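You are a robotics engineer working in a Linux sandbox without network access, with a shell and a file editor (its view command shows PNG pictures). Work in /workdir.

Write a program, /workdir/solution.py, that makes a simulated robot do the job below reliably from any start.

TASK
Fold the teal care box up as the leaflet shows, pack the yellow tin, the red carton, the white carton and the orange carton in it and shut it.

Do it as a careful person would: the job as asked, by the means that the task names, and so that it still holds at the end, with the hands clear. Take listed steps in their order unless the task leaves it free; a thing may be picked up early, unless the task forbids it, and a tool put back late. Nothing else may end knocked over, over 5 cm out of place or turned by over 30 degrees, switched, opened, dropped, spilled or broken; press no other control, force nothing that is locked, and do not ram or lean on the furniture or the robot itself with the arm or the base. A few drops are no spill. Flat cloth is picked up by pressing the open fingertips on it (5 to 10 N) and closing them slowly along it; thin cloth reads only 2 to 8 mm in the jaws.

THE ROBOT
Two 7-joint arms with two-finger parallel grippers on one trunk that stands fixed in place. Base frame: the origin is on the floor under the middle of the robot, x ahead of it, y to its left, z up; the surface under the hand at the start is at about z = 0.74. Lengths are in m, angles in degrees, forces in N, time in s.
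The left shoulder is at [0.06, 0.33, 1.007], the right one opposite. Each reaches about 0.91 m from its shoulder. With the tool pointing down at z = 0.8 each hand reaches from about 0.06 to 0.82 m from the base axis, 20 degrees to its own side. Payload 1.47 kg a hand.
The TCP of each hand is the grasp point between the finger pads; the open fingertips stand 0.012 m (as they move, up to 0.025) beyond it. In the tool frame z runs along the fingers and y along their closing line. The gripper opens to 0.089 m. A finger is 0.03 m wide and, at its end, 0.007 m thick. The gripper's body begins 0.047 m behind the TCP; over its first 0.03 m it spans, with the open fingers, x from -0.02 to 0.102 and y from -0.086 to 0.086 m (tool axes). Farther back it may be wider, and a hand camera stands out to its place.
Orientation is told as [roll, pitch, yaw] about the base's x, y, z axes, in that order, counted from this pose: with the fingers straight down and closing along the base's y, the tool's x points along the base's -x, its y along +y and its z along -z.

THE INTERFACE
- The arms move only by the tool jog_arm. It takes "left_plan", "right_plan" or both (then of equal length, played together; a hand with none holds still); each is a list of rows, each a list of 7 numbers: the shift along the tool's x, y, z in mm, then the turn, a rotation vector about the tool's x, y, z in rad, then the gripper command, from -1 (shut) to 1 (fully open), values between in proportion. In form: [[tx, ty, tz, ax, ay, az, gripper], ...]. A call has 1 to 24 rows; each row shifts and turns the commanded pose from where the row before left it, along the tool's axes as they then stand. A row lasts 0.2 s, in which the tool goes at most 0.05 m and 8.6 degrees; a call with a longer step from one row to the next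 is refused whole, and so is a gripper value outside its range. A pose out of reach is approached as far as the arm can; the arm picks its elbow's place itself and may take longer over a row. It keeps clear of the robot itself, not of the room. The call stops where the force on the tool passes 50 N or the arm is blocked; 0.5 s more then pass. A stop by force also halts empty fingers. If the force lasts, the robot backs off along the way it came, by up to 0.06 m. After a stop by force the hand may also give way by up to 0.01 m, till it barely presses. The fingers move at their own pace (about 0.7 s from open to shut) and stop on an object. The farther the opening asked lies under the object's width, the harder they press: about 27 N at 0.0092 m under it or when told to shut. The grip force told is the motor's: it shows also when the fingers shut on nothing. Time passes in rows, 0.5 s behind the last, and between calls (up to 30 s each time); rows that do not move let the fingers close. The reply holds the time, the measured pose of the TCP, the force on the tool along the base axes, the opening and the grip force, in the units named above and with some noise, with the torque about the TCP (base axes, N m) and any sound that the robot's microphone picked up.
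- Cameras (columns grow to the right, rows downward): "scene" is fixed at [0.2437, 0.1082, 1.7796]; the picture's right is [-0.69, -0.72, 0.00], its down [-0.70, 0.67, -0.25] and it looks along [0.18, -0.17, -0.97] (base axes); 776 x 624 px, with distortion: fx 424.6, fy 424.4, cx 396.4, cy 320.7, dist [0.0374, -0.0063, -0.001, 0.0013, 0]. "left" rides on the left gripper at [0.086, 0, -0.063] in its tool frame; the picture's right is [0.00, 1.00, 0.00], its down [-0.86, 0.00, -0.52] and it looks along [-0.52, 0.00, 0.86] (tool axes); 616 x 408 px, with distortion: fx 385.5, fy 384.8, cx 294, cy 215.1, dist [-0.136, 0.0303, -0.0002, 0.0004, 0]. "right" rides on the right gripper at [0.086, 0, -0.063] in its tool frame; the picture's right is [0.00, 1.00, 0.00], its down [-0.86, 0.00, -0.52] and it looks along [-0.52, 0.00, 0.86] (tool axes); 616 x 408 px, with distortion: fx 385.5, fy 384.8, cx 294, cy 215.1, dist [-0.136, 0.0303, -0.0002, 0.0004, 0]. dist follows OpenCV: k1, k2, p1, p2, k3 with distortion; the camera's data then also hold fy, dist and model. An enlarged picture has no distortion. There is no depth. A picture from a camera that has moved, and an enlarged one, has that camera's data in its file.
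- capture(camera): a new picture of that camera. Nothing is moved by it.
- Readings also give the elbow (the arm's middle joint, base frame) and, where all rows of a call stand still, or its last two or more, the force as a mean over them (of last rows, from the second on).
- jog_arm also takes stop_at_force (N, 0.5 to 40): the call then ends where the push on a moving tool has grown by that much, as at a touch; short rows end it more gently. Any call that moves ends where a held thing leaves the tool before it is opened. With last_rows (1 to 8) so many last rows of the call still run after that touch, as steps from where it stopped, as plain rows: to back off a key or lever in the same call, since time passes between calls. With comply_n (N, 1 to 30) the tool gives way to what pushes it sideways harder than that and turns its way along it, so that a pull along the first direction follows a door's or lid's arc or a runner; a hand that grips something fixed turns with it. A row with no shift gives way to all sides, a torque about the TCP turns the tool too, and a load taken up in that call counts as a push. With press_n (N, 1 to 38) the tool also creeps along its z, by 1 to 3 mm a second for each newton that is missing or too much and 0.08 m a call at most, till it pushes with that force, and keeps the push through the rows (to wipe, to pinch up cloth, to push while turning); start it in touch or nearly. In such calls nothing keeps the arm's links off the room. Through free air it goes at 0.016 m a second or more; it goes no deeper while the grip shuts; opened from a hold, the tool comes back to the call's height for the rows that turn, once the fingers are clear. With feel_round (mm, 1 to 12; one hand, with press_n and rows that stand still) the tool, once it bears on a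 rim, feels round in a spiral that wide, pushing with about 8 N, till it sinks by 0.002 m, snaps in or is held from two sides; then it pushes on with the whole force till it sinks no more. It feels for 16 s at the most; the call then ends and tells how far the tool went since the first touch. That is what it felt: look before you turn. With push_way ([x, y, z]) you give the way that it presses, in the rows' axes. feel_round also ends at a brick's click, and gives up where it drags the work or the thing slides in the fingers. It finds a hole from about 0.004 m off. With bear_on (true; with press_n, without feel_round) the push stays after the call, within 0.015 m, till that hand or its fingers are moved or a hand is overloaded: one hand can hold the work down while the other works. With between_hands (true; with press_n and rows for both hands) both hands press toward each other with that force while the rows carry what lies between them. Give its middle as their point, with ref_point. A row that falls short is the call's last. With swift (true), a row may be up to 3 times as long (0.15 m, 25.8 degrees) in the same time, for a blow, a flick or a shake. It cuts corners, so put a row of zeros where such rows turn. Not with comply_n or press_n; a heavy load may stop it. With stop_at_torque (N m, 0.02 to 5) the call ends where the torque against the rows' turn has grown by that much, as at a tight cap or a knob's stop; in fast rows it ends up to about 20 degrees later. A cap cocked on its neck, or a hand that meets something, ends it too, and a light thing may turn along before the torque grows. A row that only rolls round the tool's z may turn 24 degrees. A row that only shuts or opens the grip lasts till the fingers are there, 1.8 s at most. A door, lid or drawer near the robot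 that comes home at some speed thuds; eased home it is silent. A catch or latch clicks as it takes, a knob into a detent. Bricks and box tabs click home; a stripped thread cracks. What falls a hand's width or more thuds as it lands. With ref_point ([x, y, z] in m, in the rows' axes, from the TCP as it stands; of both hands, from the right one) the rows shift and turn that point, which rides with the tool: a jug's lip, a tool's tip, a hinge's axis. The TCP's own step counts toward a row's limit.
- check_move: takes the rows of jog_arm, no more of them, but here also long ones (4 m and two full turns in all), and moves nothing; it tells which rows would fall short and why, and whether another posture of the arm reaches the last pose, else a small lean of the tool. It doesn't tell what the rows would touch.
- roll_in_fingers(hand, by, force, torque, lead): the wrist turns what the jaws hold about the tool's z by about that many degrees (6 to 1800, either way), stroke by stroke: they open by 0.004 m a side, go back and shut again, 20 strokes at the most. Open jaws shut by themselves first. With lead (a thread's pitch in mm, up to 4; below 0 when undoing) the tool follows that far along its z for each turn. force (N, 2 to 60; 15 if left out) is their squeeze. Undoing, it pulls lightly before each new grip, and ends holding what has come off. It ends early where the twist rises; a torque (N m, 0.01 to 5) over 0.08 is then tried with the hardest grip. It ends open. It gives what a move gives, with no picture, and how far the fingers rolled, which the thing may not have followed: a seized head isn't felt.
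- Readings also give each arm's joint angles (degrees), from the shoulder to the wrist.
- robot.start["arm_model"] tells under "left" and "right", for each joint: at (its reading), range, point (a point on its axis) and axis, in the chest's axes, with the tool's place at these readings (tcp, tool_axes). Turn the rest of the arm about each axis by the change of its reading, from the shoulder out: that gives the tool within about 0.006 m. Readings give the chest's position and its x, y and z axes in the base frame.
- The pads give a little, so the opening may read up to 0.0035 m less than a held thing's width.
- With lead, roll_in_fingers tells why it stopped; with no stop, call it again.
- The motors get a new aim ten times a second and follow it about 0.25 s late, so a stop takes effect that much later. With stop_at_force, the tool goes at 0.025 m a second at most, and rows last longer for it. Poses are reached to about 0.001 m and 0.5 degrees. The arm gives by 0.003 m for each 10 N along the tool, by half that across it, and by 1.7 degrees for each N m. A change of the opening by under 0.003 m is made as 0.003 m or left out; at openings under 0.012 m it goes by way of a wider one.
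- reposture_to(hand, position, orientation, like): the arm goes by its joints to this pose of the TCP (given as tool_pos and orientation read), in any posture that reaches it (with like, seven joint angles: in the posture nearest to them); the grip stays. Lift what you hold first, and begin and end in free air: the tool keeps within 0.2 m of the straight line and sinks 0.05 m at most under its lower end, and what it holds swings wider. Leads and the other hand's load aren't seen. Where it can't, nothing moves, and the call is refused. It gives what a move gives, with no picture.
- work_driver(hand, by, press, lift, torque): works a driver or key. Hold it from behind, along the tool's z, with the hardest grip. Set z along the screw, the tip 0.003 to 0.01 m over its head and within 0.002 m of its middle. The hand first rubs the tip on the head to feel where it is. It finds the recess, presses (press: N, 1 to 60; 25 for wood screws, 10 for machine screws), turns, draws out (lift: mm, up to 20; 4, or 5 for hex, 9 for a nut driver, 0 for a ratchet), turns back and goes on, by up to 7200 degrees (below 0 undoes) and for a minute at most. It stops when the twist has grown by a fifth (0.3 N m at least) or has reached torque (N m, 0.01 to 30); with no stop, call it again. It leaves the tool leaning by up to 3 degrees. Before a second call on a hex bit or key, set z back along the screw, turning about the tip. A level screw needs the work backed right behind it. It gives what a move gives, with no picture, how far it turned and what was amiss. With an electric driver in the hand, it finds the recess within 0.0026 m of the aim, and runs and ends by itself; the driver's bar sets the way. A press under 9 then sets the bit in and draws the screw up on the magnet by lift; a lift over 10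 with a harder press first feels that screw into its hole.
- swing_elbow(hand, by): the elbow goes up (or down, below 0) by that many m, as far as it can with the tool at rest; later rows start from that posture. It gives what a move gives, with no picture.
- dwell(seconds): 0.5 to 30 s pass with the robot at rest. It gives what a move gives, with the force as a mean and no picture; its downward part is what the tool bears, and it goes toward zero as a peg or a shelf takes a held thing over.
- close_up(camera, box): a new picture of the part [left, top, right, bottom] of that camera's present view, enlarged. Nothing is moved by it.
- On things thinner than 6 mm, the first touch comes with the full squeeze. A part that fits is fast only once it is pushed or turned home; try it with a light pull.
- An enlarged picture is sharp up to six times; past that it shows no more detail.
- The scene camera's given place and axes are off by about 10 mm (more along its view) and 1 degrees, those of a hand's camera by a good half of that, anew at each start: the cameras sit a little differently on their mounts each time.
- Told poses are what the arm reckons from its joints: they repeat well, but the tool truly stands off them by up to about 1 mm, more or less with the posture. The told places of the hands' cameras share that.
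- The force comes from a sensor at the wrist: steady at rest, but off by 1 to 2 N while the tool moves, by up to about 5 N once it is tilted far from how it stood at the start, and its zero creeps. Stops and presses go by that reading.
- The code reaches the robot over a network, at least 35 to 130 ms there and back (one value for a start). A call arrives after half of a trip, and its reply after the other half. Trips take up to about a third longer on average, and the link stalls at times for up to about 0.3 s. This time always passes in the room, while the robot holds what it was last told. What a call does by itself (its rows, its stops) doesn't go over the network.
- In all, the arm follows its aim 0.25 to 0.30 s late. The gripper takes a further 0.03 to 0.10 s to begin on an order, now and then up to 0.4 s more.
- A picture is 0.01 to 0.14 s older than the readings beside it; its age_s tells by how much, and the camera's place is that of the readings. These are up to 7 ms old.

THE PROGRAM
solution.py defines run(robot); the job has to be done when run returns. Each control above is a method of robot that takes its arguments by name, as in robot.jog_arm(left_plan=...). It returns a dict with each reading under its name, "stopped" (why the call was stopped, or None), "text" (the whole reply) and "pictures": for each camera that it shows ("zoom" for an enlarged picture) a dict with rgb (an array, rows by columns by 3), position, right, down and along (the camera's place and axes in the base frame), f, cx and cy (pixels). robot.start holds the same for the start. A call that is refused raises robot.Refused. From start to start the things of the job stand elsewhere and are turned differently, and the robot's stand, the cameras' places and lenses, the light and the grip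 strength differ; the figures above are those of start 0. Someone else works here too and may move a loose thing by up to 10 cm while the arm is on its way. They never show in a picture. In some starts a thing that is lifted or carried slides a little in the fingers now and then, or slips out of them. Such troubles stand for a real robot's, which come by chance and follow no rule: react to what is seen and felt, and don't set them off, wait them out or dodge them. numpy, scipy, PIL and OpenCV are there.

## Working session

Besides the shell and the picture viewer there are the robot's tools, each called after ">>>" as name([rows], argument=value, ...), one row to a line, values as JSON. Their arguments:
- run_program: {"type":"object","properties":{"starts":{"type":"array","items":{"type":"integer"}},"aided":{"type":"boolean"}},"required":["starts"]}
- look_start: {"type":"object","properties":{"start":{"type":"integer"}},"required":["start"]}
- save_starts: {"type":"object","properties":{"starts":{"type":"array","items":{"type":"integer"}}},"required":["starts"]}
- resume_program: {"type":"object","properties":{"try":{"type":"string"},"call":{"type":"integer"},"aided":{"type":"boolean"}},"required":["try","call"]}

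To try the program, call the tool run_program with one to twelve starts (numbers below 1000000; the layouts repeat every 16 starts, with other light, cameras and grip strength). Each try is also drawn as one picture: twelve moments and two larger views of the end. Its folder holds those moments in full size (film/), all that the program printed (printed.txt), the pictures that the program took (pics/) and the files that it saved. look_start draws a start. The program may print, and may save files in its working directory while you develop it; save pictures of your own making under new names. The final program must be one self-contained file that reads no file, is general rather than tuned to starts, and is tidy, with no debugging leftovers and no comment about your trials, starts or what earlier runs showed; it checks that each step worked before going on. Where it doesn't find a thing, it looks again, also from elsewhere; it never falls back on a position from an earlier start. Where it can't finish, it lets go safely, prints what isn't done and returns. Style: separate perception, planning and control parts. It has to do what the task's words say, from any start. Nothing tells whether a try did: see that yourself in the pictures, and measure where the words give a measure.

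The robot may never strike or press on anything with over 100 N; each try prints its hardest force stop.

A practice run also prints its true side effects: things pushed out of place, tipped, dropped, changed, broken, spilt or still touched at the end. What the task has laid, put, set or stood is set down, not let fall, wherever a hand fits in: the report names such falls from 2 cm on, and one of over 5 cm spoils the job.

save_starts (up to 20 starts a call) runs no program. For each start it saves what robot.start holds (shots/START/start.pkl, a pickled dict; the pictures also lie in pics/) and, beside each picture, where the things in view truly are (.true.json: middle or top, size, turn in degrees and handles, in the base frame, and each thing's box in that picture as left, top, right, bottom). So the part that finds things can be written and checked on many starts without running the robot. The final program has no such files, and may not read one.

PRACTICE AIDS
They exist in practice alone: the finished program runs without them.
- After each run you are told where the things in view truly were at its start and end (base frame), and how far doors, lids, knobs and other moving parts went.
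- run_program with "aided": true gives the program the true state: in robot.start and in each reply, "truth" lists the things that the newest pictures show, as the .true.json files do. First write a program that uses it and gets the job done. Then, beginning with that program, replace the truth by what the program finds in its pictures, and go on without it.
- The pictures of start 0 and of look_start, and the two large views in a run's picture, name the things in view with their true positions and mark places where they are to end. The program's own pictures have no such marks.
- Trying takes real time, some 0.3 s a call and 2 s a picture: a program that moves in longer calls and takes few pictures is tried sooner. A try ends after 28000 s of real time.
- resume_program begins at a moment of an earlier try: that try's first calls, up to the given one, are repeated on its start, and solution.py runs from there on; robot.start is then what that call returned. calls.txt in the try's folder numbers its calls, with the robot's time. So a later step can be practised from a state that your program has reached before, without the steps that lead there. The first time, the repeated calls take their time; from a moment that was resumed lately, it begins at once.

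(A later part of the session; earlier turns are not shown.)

>>> run_program(starts=[16,17,18,19,20,21,22,23], aided=true)

```text
start 16: the program ran to its end; ended at 16 s after 14 calls; force stops 0; side effects: none; picture: runs/059_start16/film.png
truly, at the start (base frame, m): teal care box middle [0.568, 0.122, 0.741], turned 160.0 degrees; yellow tin middle [0.351, 0.174, 0.75], turned -166.0 degrees; teal care box inside top [0.567, 0.12, 0.743], turned 160.0 degrees; red carton middle [0.415, 0.313, 0.75], turned -92.0 degrees; white carton middle [0.584, -0.296, 0.749], turned 168.0 degrees; orange carton middle [0.397, -0.336, 0.75], turned -147.0 degrees; teal care box right side middle [0.448, 0.164, 0.741], turned to 0.0 degrees (shut 90.0, open 0.0); teal care box right front ear middle [0.484, 0.265, 0.741], turned to -0.0 degrees (shut 90.0, open 0.0); teal care box lid flap middle [0.466, -0.168, 0.741], turned to 0.0 degrees (shut 90.0, open 0.0); teal care box right back ear middle [0.413, 0.063, 0.741], turned to 0.0 degrees (shut 90.0, open 0.0); teal care box lid middle [0.498, -0.076, 0.741], turned to 0.0 degrees (shut 90.0, open 0.0); teal care box right lid wing middle [0.387, -0.04, 0.741], turned to 0.0 degrees (shut 90.0, open 0.0); teal care box front wall middle [0.604, 0.223, 0.741], turned to -0.0 degrees (shut 90.0, open 0.0); teal care box back wall middle [0.532, 0.02, 0.741], turned to -0.0 degrees (shut 90.0, open 0.0); teal care box wall top middle [0.613, 0.25, 0.741], turned to -0.0 degrees (shut 90.0, open 0.0); teal care box left lid wing middle [0.607, -0.118, 0.741], turned to 0.0 degrees (shut 90.0, open 0.0)
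truly, at the end (base frame, m): teal care box middle [0.568, 0.122, 0.741], turned 160.0 degrees; yellow tin middle [0.351, 0.174, 0.75], turned -166.0 degrees; teal care box inside top [0.567, 0.12, 0.743], turned 160.0 degrees; red carton middle [0.415, 0.313, 0.75], turned -92.0 degrees; white carton middle [0.584, -0.296, 0.749], turned 168.0 degrees; orange carton middle [0.397, -0.336, 0.75], turned -147.0 degrees; teal care box inner wall middle [0.623, 0.277, 0.741], turned to -0.0 degrees (shut 90.0, open 0.0); teal care box right front ear middle [0.484, 0.265, 0.741], turned to -0.0 degrees (shut 90.0, open 0.0); teal care box wall top middle [0.613, 0.25, 0.741], turned to -0.0 degrees (shut 90.0, open 0.0); teal care box front wall middle [0.604, 0.223, 0.741], turned to -0.0 degrees (shut 90.0, open 0.0); teal care box lid flap middle [0.466, -0.168, 0.741], turned to 0.0 degrees (shut 90.0, open 0.0); teal care box right side middle [0.448, 0.164, 0.741], turned to 0.0 degrees (shut 90.0, open 0.0); teal care box left lid wing middle [0.607, -0.118, 0.741], turned to 0.0 degrees (shut 90.0, open 0.0); teal care box left front ear middle [0.724, 0.18, 0.741], turned to -0.0 degrees (shut 90.0, open 0.0); teal care box lid middle [0.498, -0.076, 0.741], turned to 0.0 degrees (shut 90.0, open 0.0); teal care box left side middle [0.688, 0.079, 0.741], turned to 0.0 degrees (shut 90.0, open 0.0)
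truly, parts that move: teal care box right side turns from 90 (shut) to 0 (open) degrees: 0 at the start, 0 to 0 on the way, 0 at the end; teal care box right front ear turns from 90 (shut) to 0 (open) degrees: -0 at the start, -0 to -0 on the way, -0 at the end; teal care box lid flap turns from 90 (shut) to 0 (open) degrees: 0 at the start, 0 to 0 on the way, 0 at the end; teal care box right back ear turns from 90 (shut) to 0 (open) degrees: 0 at the start, 0 to 0 on the way, 0 at the end; teal care box lid turns from 90 (shut) to 0 (open) degrees: 0 at the start, 0 to 0 on the way, 0 at the end; teal care box right lid wing turns from 90 (shut) to 0 (open) degrees: 0 at the start, 0 to 0 on the way, 0 at the end; teal care box front wall turns from 90 (shut) to 0 (open) degrees: -0 at the start, -0 to -0 on the way, -0 at the end; teal care box back wall turns from 90 (shut) to 0 (open) degrees: -0 at the start, -0 to -0 on the way, -0 at the end

start 17: the program ran to its end; ended at 17 s after 14 calls; force stops 0; side effects: none; picture: runs/059_start17/film.png
truly, at the start (base frame, m): teal care box middle [0.548, -0.113, 0.741], turned -5.0 degrees; yellow tin middle [0.773, 0.156, 0.75], turned -69.0 degrees; teal care box inside top [0.549, -0.111, 0.743], turned -5.0 degrees; red carton middle [0.608, 0.465, 0.75], turned 175.0 degrees; white carton middle [0.538, -0.45, 0.749], turned -173.0 degrees; orange carton middle [0.707, -0.317, 0.75], turned 4.0 degrees; teal care box lid flap middle [0.575, 0.193, 0.741], turned to 0.0 degrees (shut 90.0, open 0.0); teal care box lid middle [0.566, 0.096, 0.741], turned to 0.0 degrees (shut 90.0, open 0.0); teal care box left front ear middle [0.413, -0.209, 0.741], turned to -0.0 degrees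 (shut 90.0, open 0.0); teal care box right lid wing middle [0.683, 0.089, 0.741], turned to 0.0 degrees (shut 90.0, open 0.0); teal care box inner wall middle [0.534, -0.277, 0.741], turned to -0.0 degrees (shut 90.0, open 0.0); teal care box wall top middle [0.537, -0.248, 0.741], turned to -0.0 degrees (shut 90.0, open 0.0); teal care box front wall middle [0.539, -0.22, 0.741], turned to -0.0 degrees (shut 90.0, open 0.0); teal care box left lid wing middle [0.451, 0.109, 0.741], turned to 0.0 degrees (shut 90.0, open 0.0); teal care box left side middle [0.422, -0.102, 0.741], turned to 0.0 degrees (shut 90.0, open 0.0); teal care box back wall middle [0.558, -0.006, 0.741], turned to -0.0 degrees (shut 90.0, open 0.0)
truly, at the end (base frame, m): teal care box middle [0.548, -0.113, 0.741], turned -5.0 degrees; yellow tin middle [0.773, 0.156, 0.75], turned -69.0 degrees; teal care box inside top [0.549, -0.111, 0.743], turned -5.0 degrees; red carton middle [0.608, 0.465, 0.75], turned 175.0 degrees; white carton middle [0.538, -0.45, 0.749], turned -173.0 degrees; orange carton middle [0.707, -0.317, 0.75], turned 4.0 degrees; teal care box inner wall middle [0.534, -0.277, 0.741], turned to -0.0 degrees (shut 90.0, open 0.0); teal care box wall top middle [0.537, -0.248, 0.741], turned to -0.0 degrees (shut 90.0, open 0.0); teal care box front wall middle [0.539, -0.22, 0.741], turned to -0.0 degrees (shut 90.0, open 0.0); teal care box lid flap middle [0.575, 0.193, 0.741], turned to 0.0 degrees (shut 90.0, open 0.0); teal care box right front ear middle [0.666, -0.231, 0.741], turned to -0.0 degrees (shut 90.0, open 0.0); teal care box left front ear middle [0.413, -0.209, 0.741], turned to -0.0 degrees (shut 90.0, open 0.0); teal care box lid middle [0.566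, 0.096, 0.741], turned to 0.0 degrees (shut 90.0, open 0.0); teal care box left lid wing middle [0.451, 0.109, 0.741], turned to 0.0 degrees (shut 90.0, open 0.0); teal care box right side middle [0.675, -0.124, 0.741], turned to 0.0 degrees (shut 90.0, open 0.0); teal care box left side middle [0.422, -0.102, 0.741], turned to 0.0 degrees (shut 90.0, open 0.0)
truly, parts that move: teal care box lid flap turns from 90 (shut) to 0 (open) degrees: 0 at the start, 0 to 0 on the way, 0 at the end; teal care box lid turns from 90 (shut) to 0 (open) degrees: 0 at the start, 0 to 0 on the way, 0 at the end; teal care box left front ear turns from 90 (shut) to 0 (open) degrees: -0 at the start, -0 to -0 on the way, -0 at the end; teal care box right lid wing turns from 90 (shut) to 0 (open) degrees: 0 at the start, 0 to 0 on the way, 0 at the end; teal care box inner wall turns from 90 (shut) to 0 (open) degrees: -0 at the start, -0 to -0 on the way, -0 at the end; teal care box wall top turns from 90 (shut) to 0 (open) degrees: -0 at the start, -0 to -0 on the way, -0 at the end; teal care box front wall turns from 90 (shut) to 0 (open) degrees: -0 at the start, -0 to -0 on the way, -0 at the end; teal care box left lid wing turns from 90 (shut) to 0 (open) degrees: 0 at the start, 0 to 0 on the way, 0 at the end

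start 18: the program ran to its end; ended at 17 s after 14 calls; force stops 0; side effects: none; picture: runs/059_start18/film.png
truly, at the start (base frame, m): teal care box middle [0.523, 0.029, 0.741], turned 156.0 degrees; yellow tin middle [0.381, 0.363, 0.75], turned -128.0 degrees; teal care box inside top [0.522, 0.027, 0.743], turned 156.0 degrees; red carton middle [0.524, 0.33, 0.75], turned -150.0 degrees; white carton middle [0.427, -0.373, 0.749], turned 114.0 degrees; orange carton middle [0.708, -0.258, 0.75], turned 23.0 degrees; teal care box left lid wing middle [0.544, -0.213, 0.741], turned to 0.0 degrees (shut 90.0, open 0.0); teal care box lid middle [0.438, -0.163, 0.741], turned to 0.0 degrees (shut 90.0, open 0.0); teal care box left back ear middle [0.596, -0.12, 0.741], turned to 0.0 degrees (shut 90.0, open 0.0); teal care box lid flap middle [0.399, -0.252, 0.741], turned to 0.0 degrees (shut 90.0, open 0.0); teal care box back wall middle [0.48, -0.069, 0.741], turned to -0.0 degrees (shut 90.0, open 0.0); teal care box right lid wing middle [0.33, -0.118, 0.741], turned to 0.0 degrees (shut 90.0, open 0.0); teal care box right front ear middle [0.45, 0.179, 0.741], turned to -0.0 degrees (shut 90.0, open 0.0); teal care box left side middle [0.639, -0.023, 0.741], turned to 0.0 degrees (shut 90.0, open 0.0); teal care box right back ear middle [0.364, -0.017, 0.741], turned to 0.0 degrees (shut 90.0, open 0.0); teal care box right side middle [0.407, 0.08, 0.741], turned to 0.0 degrees (shut 90.0, open 0.0)
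truly, at the end (base frame, m): teal care box middle [0.523, 0.029, 0.741], turned 156.0 degrees; yellow tin middle [0.381, 0.363, 0.75], turned -128.0 degrees; teal care box inside top [0.522, 0.027, 0.743], turned 156.0 degrees; red carton middle [0.524, 0.33, 0.75], turned -150.0 degrees; white carton middle [0.427, -0.373, 0.749], turned 114.0 degrees; orange carton middle [0.708, -0.258, 0.75], turned 23.0 degrees; teal care box left lid wing middle [0.544, -0.213, 0.741], turned to 0.0 degrees (shut 90.0, open 0.0); teal care box inner wall middle [0.59, 0.179, 0.741], turned to -0.0 degrees (shut 90.0, open 0.0); teal care box lid flap middle [0.399, -0.252, 0.741], turned to 0.0 degrees (shut 90.0, open 0.0); teal care box wall top middle [0.578, 0.153, 0.741], turned to -0.0 degrees (shut 90.0, open 0.0); teal care box right front ear middle [0.45, 0.179, 0.741], turned to -0.0 degrees (shut 90.0, open 0.0); teal care box front wall middle [0.567, 0.127, 0.741], turned to -0.0 degrees (shut 90.0, open 0.0); teal care box lid middle [0.438, -0.163, 0.741], turned to 0.0 degrees (shut 90.0, open 0.0); teal care box left back ear middle [0.596, -0.12, 0.741], turned to 0.0 degrees (shut 90.0, open 0.0); teal care box back wall middle [0.48, -0.069, 0.741], turned to -0.0 degrees (shut 90.0, open 0.0); teal care box left front ear middle [0.683, 0.076, 0.741], turned to -0.0 degrees (shut 90.0, open 0.0)
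truly, parts that move: teal care box left lid wing turns from 90 (shut) to 0 (open) degrees: 0 at the start, 0 to 0 on the way, 0 at the end; teal care box lid turns from 90 (shut) to 0 (open) degrees: 0 at the start, 0 to 0 on the way, 0 at the end; teal care box left back ear turns from 90 (shut) to 0 (open) degrees: 0 at the start, 0 to 0 on the way, 0 at the end; teal care box lid flap turns from 90 (shut) to 0 (open) degrees: 0 at the start, 0 to 0 on the way, 0 at the end; teal care box back wall turns from 90 (shut) to 0 (open) degrees: -0 at the start, -0 to -0 on the way, -0 at the end; teal care box right lid wing turns from 90 (shut) to 0 (open) degrees: 0 at the start, 0 to 0 on the way, 0 at the end; teal care box right front ear turns from 90 (shut) to 0 (open) degrees: -0 at the start, -0 to -0 on the way, -0 at the end; teal care box left side turns from 90 (shut) to 0 (open) degrees: 0 at the start, 0 to 0 on the way, 0 at the end

start 19: the program ran to its end; ended at 16 s after 14 calls; force stops 0; side effects: none; picture: runs/059_start19/film.png
truly, at the start (base frame, m): teal care box middle [0.612, -0.19, 0.741], turned 3.0 degrees; yellow tin middle [0.72, 0.224, 0.75], turned 55.0 degrees; teal care box inside top [0.612, -0.188, 0.743], turned 3.0 degrees; red carton middle [0.524, 0.265, 0.75], turned 102.0 degrees; white carton middle [0.505, -0.397, 0.749], turned 117.0 degrees; orange carton middle [0.712, -0.453, 0.75], turned 111.0 degrees; teal care box left front ear middle [0.491, -0.303, 0.741], turned to -0.0 degrees (shut 90.0, open 0.0); teal care box left side middle [0.485, -0.196, 0.741], turned to 0.0 degrees (shut 90.0, open 0.0); teal care box wall top middle [0.619, -0.326, 0.741], turned to -0.0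 degrees (shut 90.0, open 0.0); teal care box inner wall middle [0.62, -0.354, 0.741], turned to -0.0 degrees (shut 90.0, open 0.0); teal care box front wall middle [0.617, -0.297, 0.741], turned to -0.0 degrees (shut 90.0, open 0.0); teal care box left lid wing middle [0.485, 0.017, 0.741], turned to 0.0 degrees (shut 90.0, open 0.0); teal care box left back ear middle [0.48, -0.089, 0.741], turned to 0.0 degrees (shut 90.0, open 0.0); teal care box lid middle [0.602, 0.019, 0.741], turned to 0.0 degrees (shut 90.0, open 0.0); teal care box lid flap middle [0.597, 0.117, 0.741], turned to 0.0 degrees (shut 90.0, open 0.0); teal care box back wall middle [0.607, -0.083, 0.741], turned to -0.0 degrees (shut 90.0, open 0.0)
truly, at the end (base frame, m): teal care box middle [0.612, -0.19, 0.741], turned 3.0 degrees; yellow tin middle [0.72, 0.224, 0.75], turned 55.0 degrees; teal care box inside top [0.612, -0.188, 0.743], turned 3.0 degrees; red carton middle [0.524, 0.265, 0.75], turned 102.0 degrees; white carton middle [0.505, -0.397, 0.749], turned 117.0 degrees; orange carton middle [0.712, -0.453, 0.75], turned 111.0 degrees; teal care box left front ear middle [0.491, -0.303, 0.741], turned to -0.0 degrees (shut 90.0, open 0.0); teal care box wall top middle [0.619, -0.326, 0.741], turned to -0.0 degrees (shut 90.0, open 0.0); teal care box front wall middle [0.617, -0.297, 0.741], turned to -0.0 degrees (shut 90.0, open 0.0); teal care box inner wall middle [0.62, -0.354, 0.741], turned to -0.0 degrees (shut 90.0, open 0.0); teal care box left side middle [0.485, -0.196, 0.741], turned to 0.0 degrees (shut 90.0, open 0.0); teal care box right front ear middle [0.744, -0.291, 0.741], turned to -0.0 degrees (shut 90.0, open 0.0); teal care box lid flap middle [0.597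, 0.117, 0.741], turned to 0.0 degrees (shut 90.0, open 0.0); teal care box right side middle [0.739, -0.184, 0.741], turned to 0.0 degrees (shut 90.0, open 0.0); teal care box left back ear middle [0.48, -0.089, 0.741], turned to 0.0 degrees (shut 90.0, open 0.0); teal care box back wall middle [0.607, -0.083, 0.741], turned to -0.0 degrees (shut 90.0, open 0.0)
truly, parts that move: teal care box left front ear turns from 90 (shut) to 0 (open) degrees: -0 at the start, -0 to -0 on the way, -0 at the end; teal care box left side turns from 90 (shut) to 0 (open) degrees: 0 at the start, 0 to 0 on the way, 0 at the end; teal care box wall top turns from 90 (shut) to 0 (open) degrees: -0 at the start, -0 to -0 on the way, -0 at the end; teal care box inner wall turns from 90 (shut) to 0 (open) degrees: -0 at the start, -0 to -0 on the way, -0 at the end; teal care box front wall turns from 90 (shut) to 0 (open) degrees: -0 at the start, -0 to -0 on the way, -0 at the end; teal care box left lid wing turns from 90 (shut) to 0 (open) degrees: 0 at the start, 0 to 0 on the way, 0 at the end; teal care box left back ear turns from 90 (shut) to 0 (open) degrees: 0 at the start, 0 to 0 on the way, 0 at the end; teal care box lid turns from 90 (shut) to 0 (open) degrees: 0 at the start, 0 to 0 on the way, 0 at the end

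start 20: the program ran to its end; ended at 17 s after 14 calls; force stops 0; side effects: none; picture: runs/059_start20/film.png
truly, at the start (base frame, m): teal care box middle [0.537, 0.105, 0.741], turned 15.0 degrees; yellow tin middle [0.447, 0.487, 0.75], turned -149.0 degrees; teal care box inside top [0.537, 0.106, 0.743], turned 15.0 degrees; red carton middle [0.567, 0.496, 0.75], turned -151.0 degrees; white carton middle [0.677, -0.329, 0.749], turned -83.0 degrees; orange carton middle [0.546, -0.284, 0.75], turned 22.0 degrees; teal care box left lid wing middle [0.369, 0.279, 0.741], turned to 0.0 degrees (shut 90.0, open 0.0); teal care box left back ear middle [0.387, 0.175, 0.741], turned to 0.0 degrees (shut 90.0, open 0.0); teal care box left front ear middle [0.443, -0.032, 0.741], turned to -0.0 degrees (shut 90.0, open 0.0); teal care box back wall middle [0.509, 0.208, 0.741], turned to -0.0 degrees (shut 90.0, open 0.0); teal care box lid middle [0.483, 0.307, 0.741], turned to 0.0 degrees (shut 90.0, open 0.0); teal care box inner wall middle [0.58, -0.054, 0.741], turned to -0.0 degrees (shut 90.0, open 0.0); teal care box left side middle [0.415, 0.071, 0.741], turned to 0.0 degrees (shut 90.0, open 0.0); teal care box wall top middle [0.573, -0.027, 0.741], turned to -0.0 degrees (shut 90.0, open 0.0); teal care box lid flap middle [0.457, 0.401, 0.741], turned to 0.0 degrees (shut 90.0, open 0.0); teal care box front wall middle [0.565, 0.001, 0.741], turned to -0.0 degrees (shut 90.0, open 0.0)
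truly, at the end (base frame, m): teal care box middle [0.537, 0.105, 0.741], turned 15.0 degrees; yellow tin middle [0.447, 0.487, 0.75], turned -149.0 degrees; teal care box inside top [0.537, 0.106, 0.743], turned 15.0 degrees; red carton middle [0.567, 0.496, 0.75], turned -151.0 degrees; white carton middle [0.677, -0.329, 0.749], turned -83.0 degrees; orange carton middle [0.546, -0.284, 0.75], turned 22.0 degrees; teal care box right lid wing middle [0.595, 0.34, 0.741], turned to 0.0 degrees (shut 90.0, open 0.0); teal care box lid middle [0.483, 0.307, 0.741], turned to 0.0 degrees (shut 90.0, open 0.0); teal care box right back ear middle [0.632, 0.241, 0.741], turned to 0.0 degrees (shut 90.0, open 0.0); teal care box back wall middle [0.509, 0.208, 0.741], turned to -0.0 degrees (shut 90.0, open 0.0); teal care box lid flap middle [0.457, 0.401, 0.741], turned to 0.0 degrees (shut 90.0, open 0.0); teal care box left lid wing middle [0.369, 0.279, 0.741], turned to 0.0 degrees (shut 90.0, open 0.0); teal care box right side middle [0.66, 0.138, 0.741], turned to 0.0 degrees (shut 90.0, open 0.0); teal care box left back ear middle [0.387, 0.175, 0.741], turned to 0.0 degrees (shut 90.0, open 0.0); teal care box inner wall middle [0.58, -0.054, 0.741], turned to -0.0 degrees (shut 90.0, open 0.0); leaflet middle [0.883, 0.191, 0.873], turned -90.0 degrees
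truly, parts that move: teal care box left lid wing turns from 90 (shut) to 0 (open) degrees: 0 at the start, 0 to 0 on the way, 0 at the end; teal care box left back ear turns from 90 (shut) to 0 (open) degrees: 0 at the start, 0 to 0 on the way, 0 at the end; teal care box left front ear turns from 90 (shut) to 0 (open) degrees: -0 at the start, -0 to -0 on the way, -0 at the end; teal care box back wall turns from 90 (shut) to 0 (open) degrees: -0 at the start, -0 to -0 on the way, -0 at the end; teal care box lid turns from 90 (shut) to 0 (open) degrees: 0 at the start, 0 to 0 on the way, 0 at the end; teal care box inner wall turns from 90 (shut) to 0 (open) degrees: -0 at the start, -0 to -0 on the way, -0 at the end; teal care box left side turns from 90 (shut) to 0 (open) degrees: 0 at the start, 0 to 0 on the way, 0 at the end; teal care box wall top turns from 90 (shut) to 0 (open) degrees: -0 at the start, -0 to -0 on the way, -0 at the end

start 21: the program ran to its end; ended at 17 s after 14 calls; force stops 0; side effects: none; picture: runs/059_start21/film.png
truly, at the start (base frame, m): teal care box middle [0.457, -0.02, 0.741], turned 33.0 degrees; yellow tin middle [0.618, 0.363, 0.75], turned -50.0 degrees; teal care box inside top [0.456, -0.019, 0.743], turned 33.0 degrees; red carton middle [0.634, 0.24, 0.75], turned -156.0 degrees; white carton middle [0.446, -0.386, 0.749], turned -40.0 degrees; orange carton middle [0.451, -0.491, 0.75], turned 157.0 degrees; teal care box right back ear middle [0.505, 0.138, 0.741], turned to 0.0 degrees (shut 90.0, open 0.0); teal care box back wall middle [0.398, 0.07, 0.741], turned to -0.0 degrees (shut 90.0, open 0.0); teal care box right lid wing middle [0.439, 0.221, 0.741], turned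 to 0.0 degrees (shut 90.0, open 0.0); teal care box lid middle [0.343, 0.155, 0.741], turned to -0.0 degrees (shut 90.0, open 0.0); teal care box right side middle [0.563, 0.049, 0.741], turned to 0.0 degrees (shut 90.0, open 0.0); teal care box lid flap middle [0.289, 0.237, 0.741], turned to 0.0 degrees (shut 90.0, open 0.0); teal care box left front ear middle [0.409, -0.18, 0.741], turned to -0.0 degrees (shut 90.0, open 0.0); teal care box left back ear middle [0.292, 0.0, 0.741], turned to 0.0 degrees (shut 90.0, open 0.0); teal care box left lid wing middle [0.243, 0.094, 0.741], turned to 0.0 degrees (shut 90.0, open 0.0); teal care box left side middle [0.35, -0.09, 0.741], turned to 0.0 degrees (shut 90.0, open 0.0)
truly, at the end (base frame, m): teal care box middle [0.457, -0.02, 0.741], turned 33.0 degrees; yellow tin middle [0.618, 0.363, 0.75], turned -50.0 degrees; teal care box inside top [0.456, -0.019, 0.743], turned 33.0 degrees; red carton middle [0.634, 0.24, 0.75], turned -156.0 degrees; white carton middle [0.446, -0.386, 0.749], turned -40.0 degrees; orange carton middle [0.451, -0.491, 0.75], turned 157.0 degrees; teal care box right lid wing middle [0.439, 0.221, 0.741], turned to 0.0 degrees (shut 90.0, open 0.0); teal care box inner wall middle [0.546, -0.158, 0.741], turned to -0.0 degrees (shut 90.0, open 0.0); teal care box right back ear middle [0.505, 0.138, 0.741], turned to 0.0 degrees (shut 90.0, open 0.0); teal care box wall top middle [0.531, -0.135, 0.741], turned to -0.0 degrees (shut 90.0, open 0.0); teal care box left front ear middle [0.409, -0.18, 0.741], turned to -0.0 degrees (shut 90.0, open 0.0); teal care box front wall middle [0.515, -0.11, 0.741], turned to -0.0 degrees (shut 90.0, open 0.0); teal care box lid middle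 [0.343, 0.155, 0.741], turned to -0.0 degrees (shut 90.0, open 0.0); teal care box right side middle [0.563, 0.049, 0.741], turned to 0.0 degrees (shut 90.0, open 0.0); teal care box lid flap middle [0.289, 0.237, 0.741], turned to 0.0 degrees (shut 90.0, open 0.0); leaflet middle [0.784, -0.058, 0.873], turned -86.0 degrees
truly, parts that move: teal care box right back ear turns from 90 (shut) to 0 (open) degrees: 0 at the start, 0 to 0 on the way, 0 at the end; teal care box back wall turns from 90 (shut) to 0 (open) degrees: -0 at the start, -0 to -0 on the way, -0 at the end; teal care box right lid wing turns from 90 (shut) to 0 (open) degrees: 0 at the start, 0 to 0 on the way, 0 at the end; teal care box lid turns from 90 (shut) to 0 (open) degrees: -0 at the start, -0 to -0 on the way, -0 at the end; teal care box right side turns from 90 (shut) to 0 (open) degrees: 0 at the start, 0 to 0 on the way, 0 at the end; teal care box lid flap turns from 90 (shut) to 0 (open) degrees: 0 at the start, 0 to 0 on the way, 0 at the end; teal care box left front ear turns from 90 (shut) to 0 (open) degrees: -0 at the start, -0 to -0 on the way, -0 at the end; teal care box left back ear turns from 90 (shut) to 0 (open) degrees: 0 at the start, 0 to 0 on the way, 0 at the end

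start 22: the program ran to its end; ended at 17 s after 14 calls; force stops 0; side effects: none; picture: runs/059_start22/film.png
truly, at the start (base frame, m): teal care box middle [0.525, -0.103, 0.741], turned 43.0 degrees; yellow tin middle [0.673, 0.363, 0.75], turned -144.0 degrees; teal care box inside top [0.524, -0.102, 0.743], turned 43.0 degrees; red carton middle [0.588, 0.189, 0.75], turned 174.0 degrees; white carton middle [0.685, -0.463, 0.749], turned 23.0 degrees; orange carton middle [0.548, -0.413, 0.75], turned -178.0 degrees; teal care box right lid wing middle [0.464, 0.132, 0.741], turned to 0.0 degrees (shut 90.0, open 0.0); teal care box lid middle [0.381, 0.049, 0.741], turned to -0.0 degrees (shut 90.0, open 0.0); teal care box lid flap middle [0.314, 0.12, 0.741], turned to 0.0 degrees (shut 90.0, open 0.0); teal care box right back ear middle [0.544, 0.062, 0.741], turned to 0.0 degrees (shut 90.0, open 0.0); teal care box back wall middle [0.451, -0.025, 0.741], turned to -0.0 degrees (shut 90.0, open 0.0); teal care box left side middle [0.433, -0.19, 0.741], turned to 0.0 degrees (shut 90.0, open 0.0); teal care box left front ear middle [0.507, -0.268, 0.741], turned to -0.0 degrees (shut 90.0, open 0.0); teal care box left lid wing middle [0.294, -0.029, 0.741], turned to 0.0 degrees (shut 90.0, open 0.0); teal care box left back ear middle [0.359, -0.113, 0.741], turned to 0.0 degrees (shut 90.0, open 0.0); teal care box right side middle [0.617, -0.016, 0.741], turned to -0.0 degrees (shut 90.0, open 0.0)
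truly, at the end (base frame, m): teal care box middle [0.525, -0.103, 0.741], turned 43.0 degrees; yellow tin middle [0.673, 0.363, 0.75], turned -144.0 degrees; teal care box inside top [0.524, -0.102, 0.743], turned 43.0 degrees; red carton middle [0.588, 0.189, 0.75], turned 174.0 degrees; white carton middle [0.685, -0.463, 0.749], turned 23.0 degrees; orange carton middle [0.548, -0.413, 0.75], turned -178.0 degrees; teal care box left front ear middle [0.507, -0.268, 0.741], turned to -0.0 degrees (shut 90.0, open 0.0); teal care box inner wall middle [0.638, -0.223, 0.741], turned to -0.0 degrees (shut 90.0, open 0.0); teal care box wall top middle [0.619, -0.202, 0.741], turned to -0.0 degrees (shut 90.0, open 0.0); teal care box front wall middle [0.599, -0.181, 0.741], turned to -0.0 degrees (shut 90.0, open 0.0); teal care box left side middle [0.433, -0.19, 0.741], turned to 0.0 degrees (shut 90.0, open 0.0); teal care box right lid wing middle [0.464, 0.132, 0.741], turned to 0.0 degrees (shut 90.0, open 0.0); teal care box right back ear middle [0.544, 0.062, 0.741], turned to 0.0 degrees (shut 90.0, open 0.0); teal care box right front ear middle [0.691, -0.094, 0.741], turned to -0.0 degrees (shut 90.0, open 0.0); teal care box left back ear middle [0.359, -0.113, 0.741], turned to 0.0 degrees (shut 90.0, open 0.0); teal care box lid flap middle [0.314, 0.12, 0.741], turned to 0.0 degrees (shut 90.0, open 0.0)
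truly, parts that move: teal care box right lid wing turns from 90 (shut) to 0 (open) degrees: 0 at the start, 0 to 0 on the way, 0 at the end; teal care box lid turns from 90 (shut) to 0 (open) degrees: -0 at the start, -0 to -0 on the way, -0 at the end; teal care box lid flap turns from 90 (shut) to 0 (open) degrees: 0 at the start, 0 to 0 on the way, 0 at the end; teal care box right back ear turns from 90 (shut) to 0 (open) degrees: 0 at the start, 0 to 0 on the way, 0 at the end; teal care box back wall turns from 90 (shut) to 0 (open) degrees: -0 at the start, -0 to -0 on the way, -0 at the end; teal care box left side turns from 90 (shut) to 0 (open) degrees: 0 at the start, 0 to 0 on the way, 0 at the end; teal care box left front ear turns from 90 (shut) to 0 (open) degrees: -0 at the start, -0 to -0 on the way, -0 at the end; teal care box left lid wing turns from 90 (shut) to 0 (open) degrees: 0 at the start, 0 to 0 on the way, 0 at the end

start 23: the program ran to its end; ended at 16 s after 14 calls; force stops 0; side effects: none; picture: runs/059_start23/film.png
truly, at the start (base frame, m): teal care box middle [0.598, -0.069, 0.741], turned -17.0 degrees; yellow tin middle [0.471, 0.448, 0.75], turned -26.0 degrees; teal care box inside top [0.599, -0.068, 0.743], turned -17.0 degrees; red carton middle [0.643, 0.349, 0.75], turned 72.0 degrees; white carton middle [0.626, -0.445, 0.749], turned 98.0 degrees; orange carton middle [0.697, -0.34, 0.75], turned 78.0 degrees; teal care box left back ear middle [0.508, 0.069, 0.741], turned to 0.0 degrees (shut 90.0, open 0.0); teal care box left lid wing middle [0.548, 0.168, 0.741], turned to 0.0 degrees (shut 90.0, open 0.0); teal care box left front ear middle [0.446, -0.136, 0.741], turned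 to -0.0 degrees (shut 90.0, open 0.0); teal care box inner wall middle [0.551, -0.227, 0.741], turned to -0.0 degrees (shut 90.0, open 0.0); teal care box left side middle [0.477, -0.033, 0.741], turned to 0.0 degrees (shut 90.0, open 0.0); teal care box wall top middle [0.559, -0.2, 0.741], turned to -0.0 degrees (shut 90.0, open 0.0); teal care box front wall middle [0.567, -0.172, 0.741], turned to -0.0 degrees (shut 90.0, open 0.0); teal care box back wall middle [0.629, 0.033, 0.741], turned to -0.0 degrees (shut 90.0, open 0.0); teal care box lid middle [0.659, 0.131, 0.741], turned to 0.0 degrees (shut 90.0, open 0.0); teal care box lid flap middle [0.687, 0.224, 0.741], turned to 0.0 degrees (shut 90.0, open 0.0)
truly, at the end (base frame, m): teal care box middle [0.598, -0.069, 0.741], turned -17.0 degrees; yellow tin middle [0.471, 0.448, 0.75], turned -26.0 degrees; red carton middle [0.643, 0.349, 0.75], turned 72.0 degrees; white carton middle [0.626, -0.445, 0.749], turned 98.0 degrees; orange carton middle [0.697, -0.34, 0.75], turned 78.0 degrees; teal care box inner wall middle [0.551, -0.227, 0.741], turned to -0.0 degrees (shut 90.0, open 0.0); teal care box wall top middle [0.559, -0.2, 0.741], turned to -0.0 degrees (shut 90.0, open 0.0); teal care box front wall middle [0.567, -0.172, 0.741], turned to -0.0 degrees (shut 90.0, open 0.0); teal care box left lid wing middle [0.548, 0.168, 0.741], turned to 0.0 degrees (shut 90.0, open 0.0); teal care box lid flap middle [0.687, 0.224, 0.741], turned to 0.0 degrees (shut 90.0, open 0.0); teal care box right front ear middle [0.689, -0.209, 0.741], turned to -0.0 degrees (shut 90.0, open 0.0); teal care box left front ear middle [0.446, -0.136, 0.741], turned to -0.0 degrees (shut 90.0, open 0.0);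 teal care box lid middle [0.659, 0.131, 0.741], turned to 0.0 degrees (shut 90.0, open 0.0); teal care box left back ear middle [0.508, 0.069, 0.741], turned to 0.0 degrees (shut 90.0, open 0.0); teal care box right side middle [0.72, -0.106, 0.741], turned to 0.0 degrees (shut 90.0, open 0.0); teal care box left side middle [0.477, -0.033, 0.741], turned to 0.0 degrees (shut 90.0, open 0.0)
truly, parts that move: teal care box left back ear turns from 90 (shut) to 0 (open) degrees: 0 at the start, 0 to 0 on the way, 0 at the end; teal care box left lid wing turns from 90 (shut) to 0 (open) degrees: 0 at the start, 0 to 0 on the way, 0 at the end; teal care box left front ear turns from 90 (shut) to 0 (open) degrees: -0 at the start, -0 to -0 on the way, -0 at the end; teal care box inner wall turns from 90 (shut) to 0 (open) degrees: -0 at the start, -0 to -0 on the way, -0 at the end; teal care box left side turns from 90 (shut) to 0 (open) degrees: 0 at the start, 0 to 0 on the way, 0 at the end; teal care box wall top turns from 90 (shut) to 0 (open) degrees: -0 at the start, -0 to -0 on the way, -0 at the end; teal care box front wall turns from 90 (shut) to 0 (open) degrees: -0 at the start, -0 to -0 on the way, -0 at the end; teal care box back wall turns from 90 (shut) to 0 (open) degrees: -0 at the start, -0 to -0 on the way, -0 at the end
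```

```bash
cd /workdir; dev/l | cut -c1-170; ls runs | tail -9; ls runs/$(ls runs | tail -1)/pics
```

```text
/workdir/runs/059_start23
1 2s  |
2 6s reposture |
3 10s reposture |
left [7.6, -39.4, -9.8, 137.1, -6.7, 51.1, 1.0]
right [8.4, -39.3, -10.4, 137.0, -7.5, 51.2, 1.5]
6 12s  |
left [14.5, 0.4, 5.0, 100.1, -0.1, 79.5, 19.7]
right [15.5, 0.5, 3.9, 100.0, 0.0, 79.7, 19.2]
9 15s  |
left [13.2, -2.0, 7.1, 104.8, -9.2, 80.7, 112.2]
right [14.2, -1.9, 6.1, 104.8, -9.3, 80.6, 112.1]
12 16s  |
left [11.0, 6.0, 4.5, 99.2, -30.2, 84.6, 111.1]
right [12.0, 6.1, 3.5, 99.2, -30.2, 84.6, 111.3]
058_start3
059_start16
059_start17
059_start18
059_start19
059_start20
059_start21
059_start22
059_start23
000_left.json
000_left.png
000_right.json
000_right.png
000_scene.json
000_scene.png
005_left.json
005_left.png
006_right.json
006_right.png
009_left.json
009_left.png
010_right.json
010_right.png
012_left.json
012_left.png
013_right.json
013_right.png
015_left.json
015_left.png
016_right.json
016_right.png
```

```bash
cd /workdir; ls; ls src dev; wc -l src/*.py dev/*.py; cat src/a_base.py
```

```text
dev
pics
runs
shots
solution.py
src
start0
dev:
build.py
e1.py
e2.py
e3.py
e4.py
fitk.py
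geo.py
harness.py
kin.py
l
lib0.py
mont.py
ortho.py
outline.py
rdlog.py
reach.py
true_poses.npy
x1.py
x10.py
x11.py
x12.py
x13.py
x14.py
x15.py
x2.py
x3.py
x4.py
x5.py
x6.py
x7.py
x8.py
x9.py

src:
a_base.py
c_control.py
d_plan.py
e_job.py
  102 src/a_base.py
  186 src/c_control.py
  107 src/d_plan.py
  256 src/e_job.py
   15 dev/build.py
   13 dev/e1.py
   32 dev/e2.py
    7 dev/e3.py
   18 dev/e4.py
   24 dev/fitk.py
   32 dev/geo.py
   80 dev/harness.py
   39 dev/kin.py
   72 dev/lib0.py
   17 dev/mont.py
   18 dev/ortho.py
   16 dev/outline.py
   10 dev/rdlog.py
   21 dev/reach.py
   35 dev/x1.py
   24 dev/x10.py
   63 dev/x11.py
    7 dev/x12.py
   15 dev/x13.py
    6 dev/x14.py
   13 dev/x15.py
    8 dev/x2.py
   22 dev/x3.py
   15 dev/x4.py
   18 dev/x5.py
   11 dev/x6.py
   25 dev/x7.py
   10 dev/x8.py
    7 dev/x9.py
 1344 total
"""Fold the care box, pack it and shut it.

Parts: geometry and the box's measures, perception (Eyes), control (Arms), planning (paths in the box's frame)
and the job itself (Job). World lengths are in m; lengths in the box's frame are in mm.
"""
import re
from collections import namedtuple

import cv2
import numpy as np
from scipy.optimize import least_squares
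from scipy.spatial.transform import Rotation

HANDS = ("left", "right")
X, Y, UP = np.eye(3)
TOOL_DOWN = np.diag([-1.0, 1.0, -1.0])
FULL_OPEN = 88.7


class Trouble(Exception):
    """A step that could not be done."""


def vec(*values):
    return np.array(values, float)


def unit(v):
    v = np.asarray(v, float)
    return v / np.linalg.norm(v)


def sind(angle):
    return np.sin(np.radians(angle))


def cosd(angle):
    return np.cos(np.radians(angle))


def wrap(angle, period=360.0):
    return (angle + period / 2) % period - period / 2


def turn(axis, angle):
    return Rotation.from_rotvec(unit(axis) * np.radians(angle)).as_matrix()


def rotvec(matrix):
    return Rotation.from_matrix(matrix).as_rotvec()


def tool_axes(along, camera_side):
    """The tool's axes, from the way the fingers point and the side that the hand camera is on."""
    z = unit(along)
    x = unit(camera_side - z * (z @ camera_side))
    return np.column_stack([x, np.cross(z, x), z])


def leaning(towards, angle):
    """The way the fingers point when the hand, tips down, leans by that angle towards a level direction."""
    return -unit(towards) * sind(angle) - UP * cosd(angle)


def fingertip_reach(opening):
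    """How far the fingertips stand beyond the TCP at an opening (mm): the fingers swing on links."""
    return np.sqrt(55.0 ** 2 - (opening / 2 - 9.0) ** 2) - 29.7


# A pose of a hand: TCP (m), tool axes, opening (mm), and the force (N) that it is to exert at a point (m).
Pose = namedtuple("Pose", "position axes opening force point", defaults=(None, None))


class BoxFrame:
    """Origin under the middle of the box's floor, y towards the lid, x away from the robot, z up, in mm.

    The box and the robot are both symmetric, so the frame is simply mirrored when the lid lies to the right.
    """

    def __init__(self, centre, yaw, table):
        self.origin = vec(centre[0], centre[1], table)
        self.yaw = wrap(yaw)
        self.side = 1.0 if abs(self.yaw) < 90 else -1.0
        self.axes = turn(UP, yaw) @ np.diag([self.side, 1.0, 1.0])

    def world(self, point):
        return self.origin + np.asarray(point, float) @ self.axes.T / 1000

    def local(self, point):
        return (np.asarray(point, float) - self.origin) @ self.axes * 1000


# The blank's measures (mm): creases, free edges and the card's half thickness.
HALF_CARD = 1.5
SIDE_CREASE, SIDE_WIDTH = 101.5, 51.0
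EAR_CREASE = 78.2
END_CREASE, WALL_HEIGHT = 81.6, 51.0
INNER_CREASE, INNER_HEIGHT = 139.4, 49.3
LID_CREASE, LID_LENGTH = 132.6, 153.0
WING_CREASE, WING_WIDTH = 97.0, 43.5
FLAP_CREASE, FLAP_WIDTH = 285.6, 43.5
```

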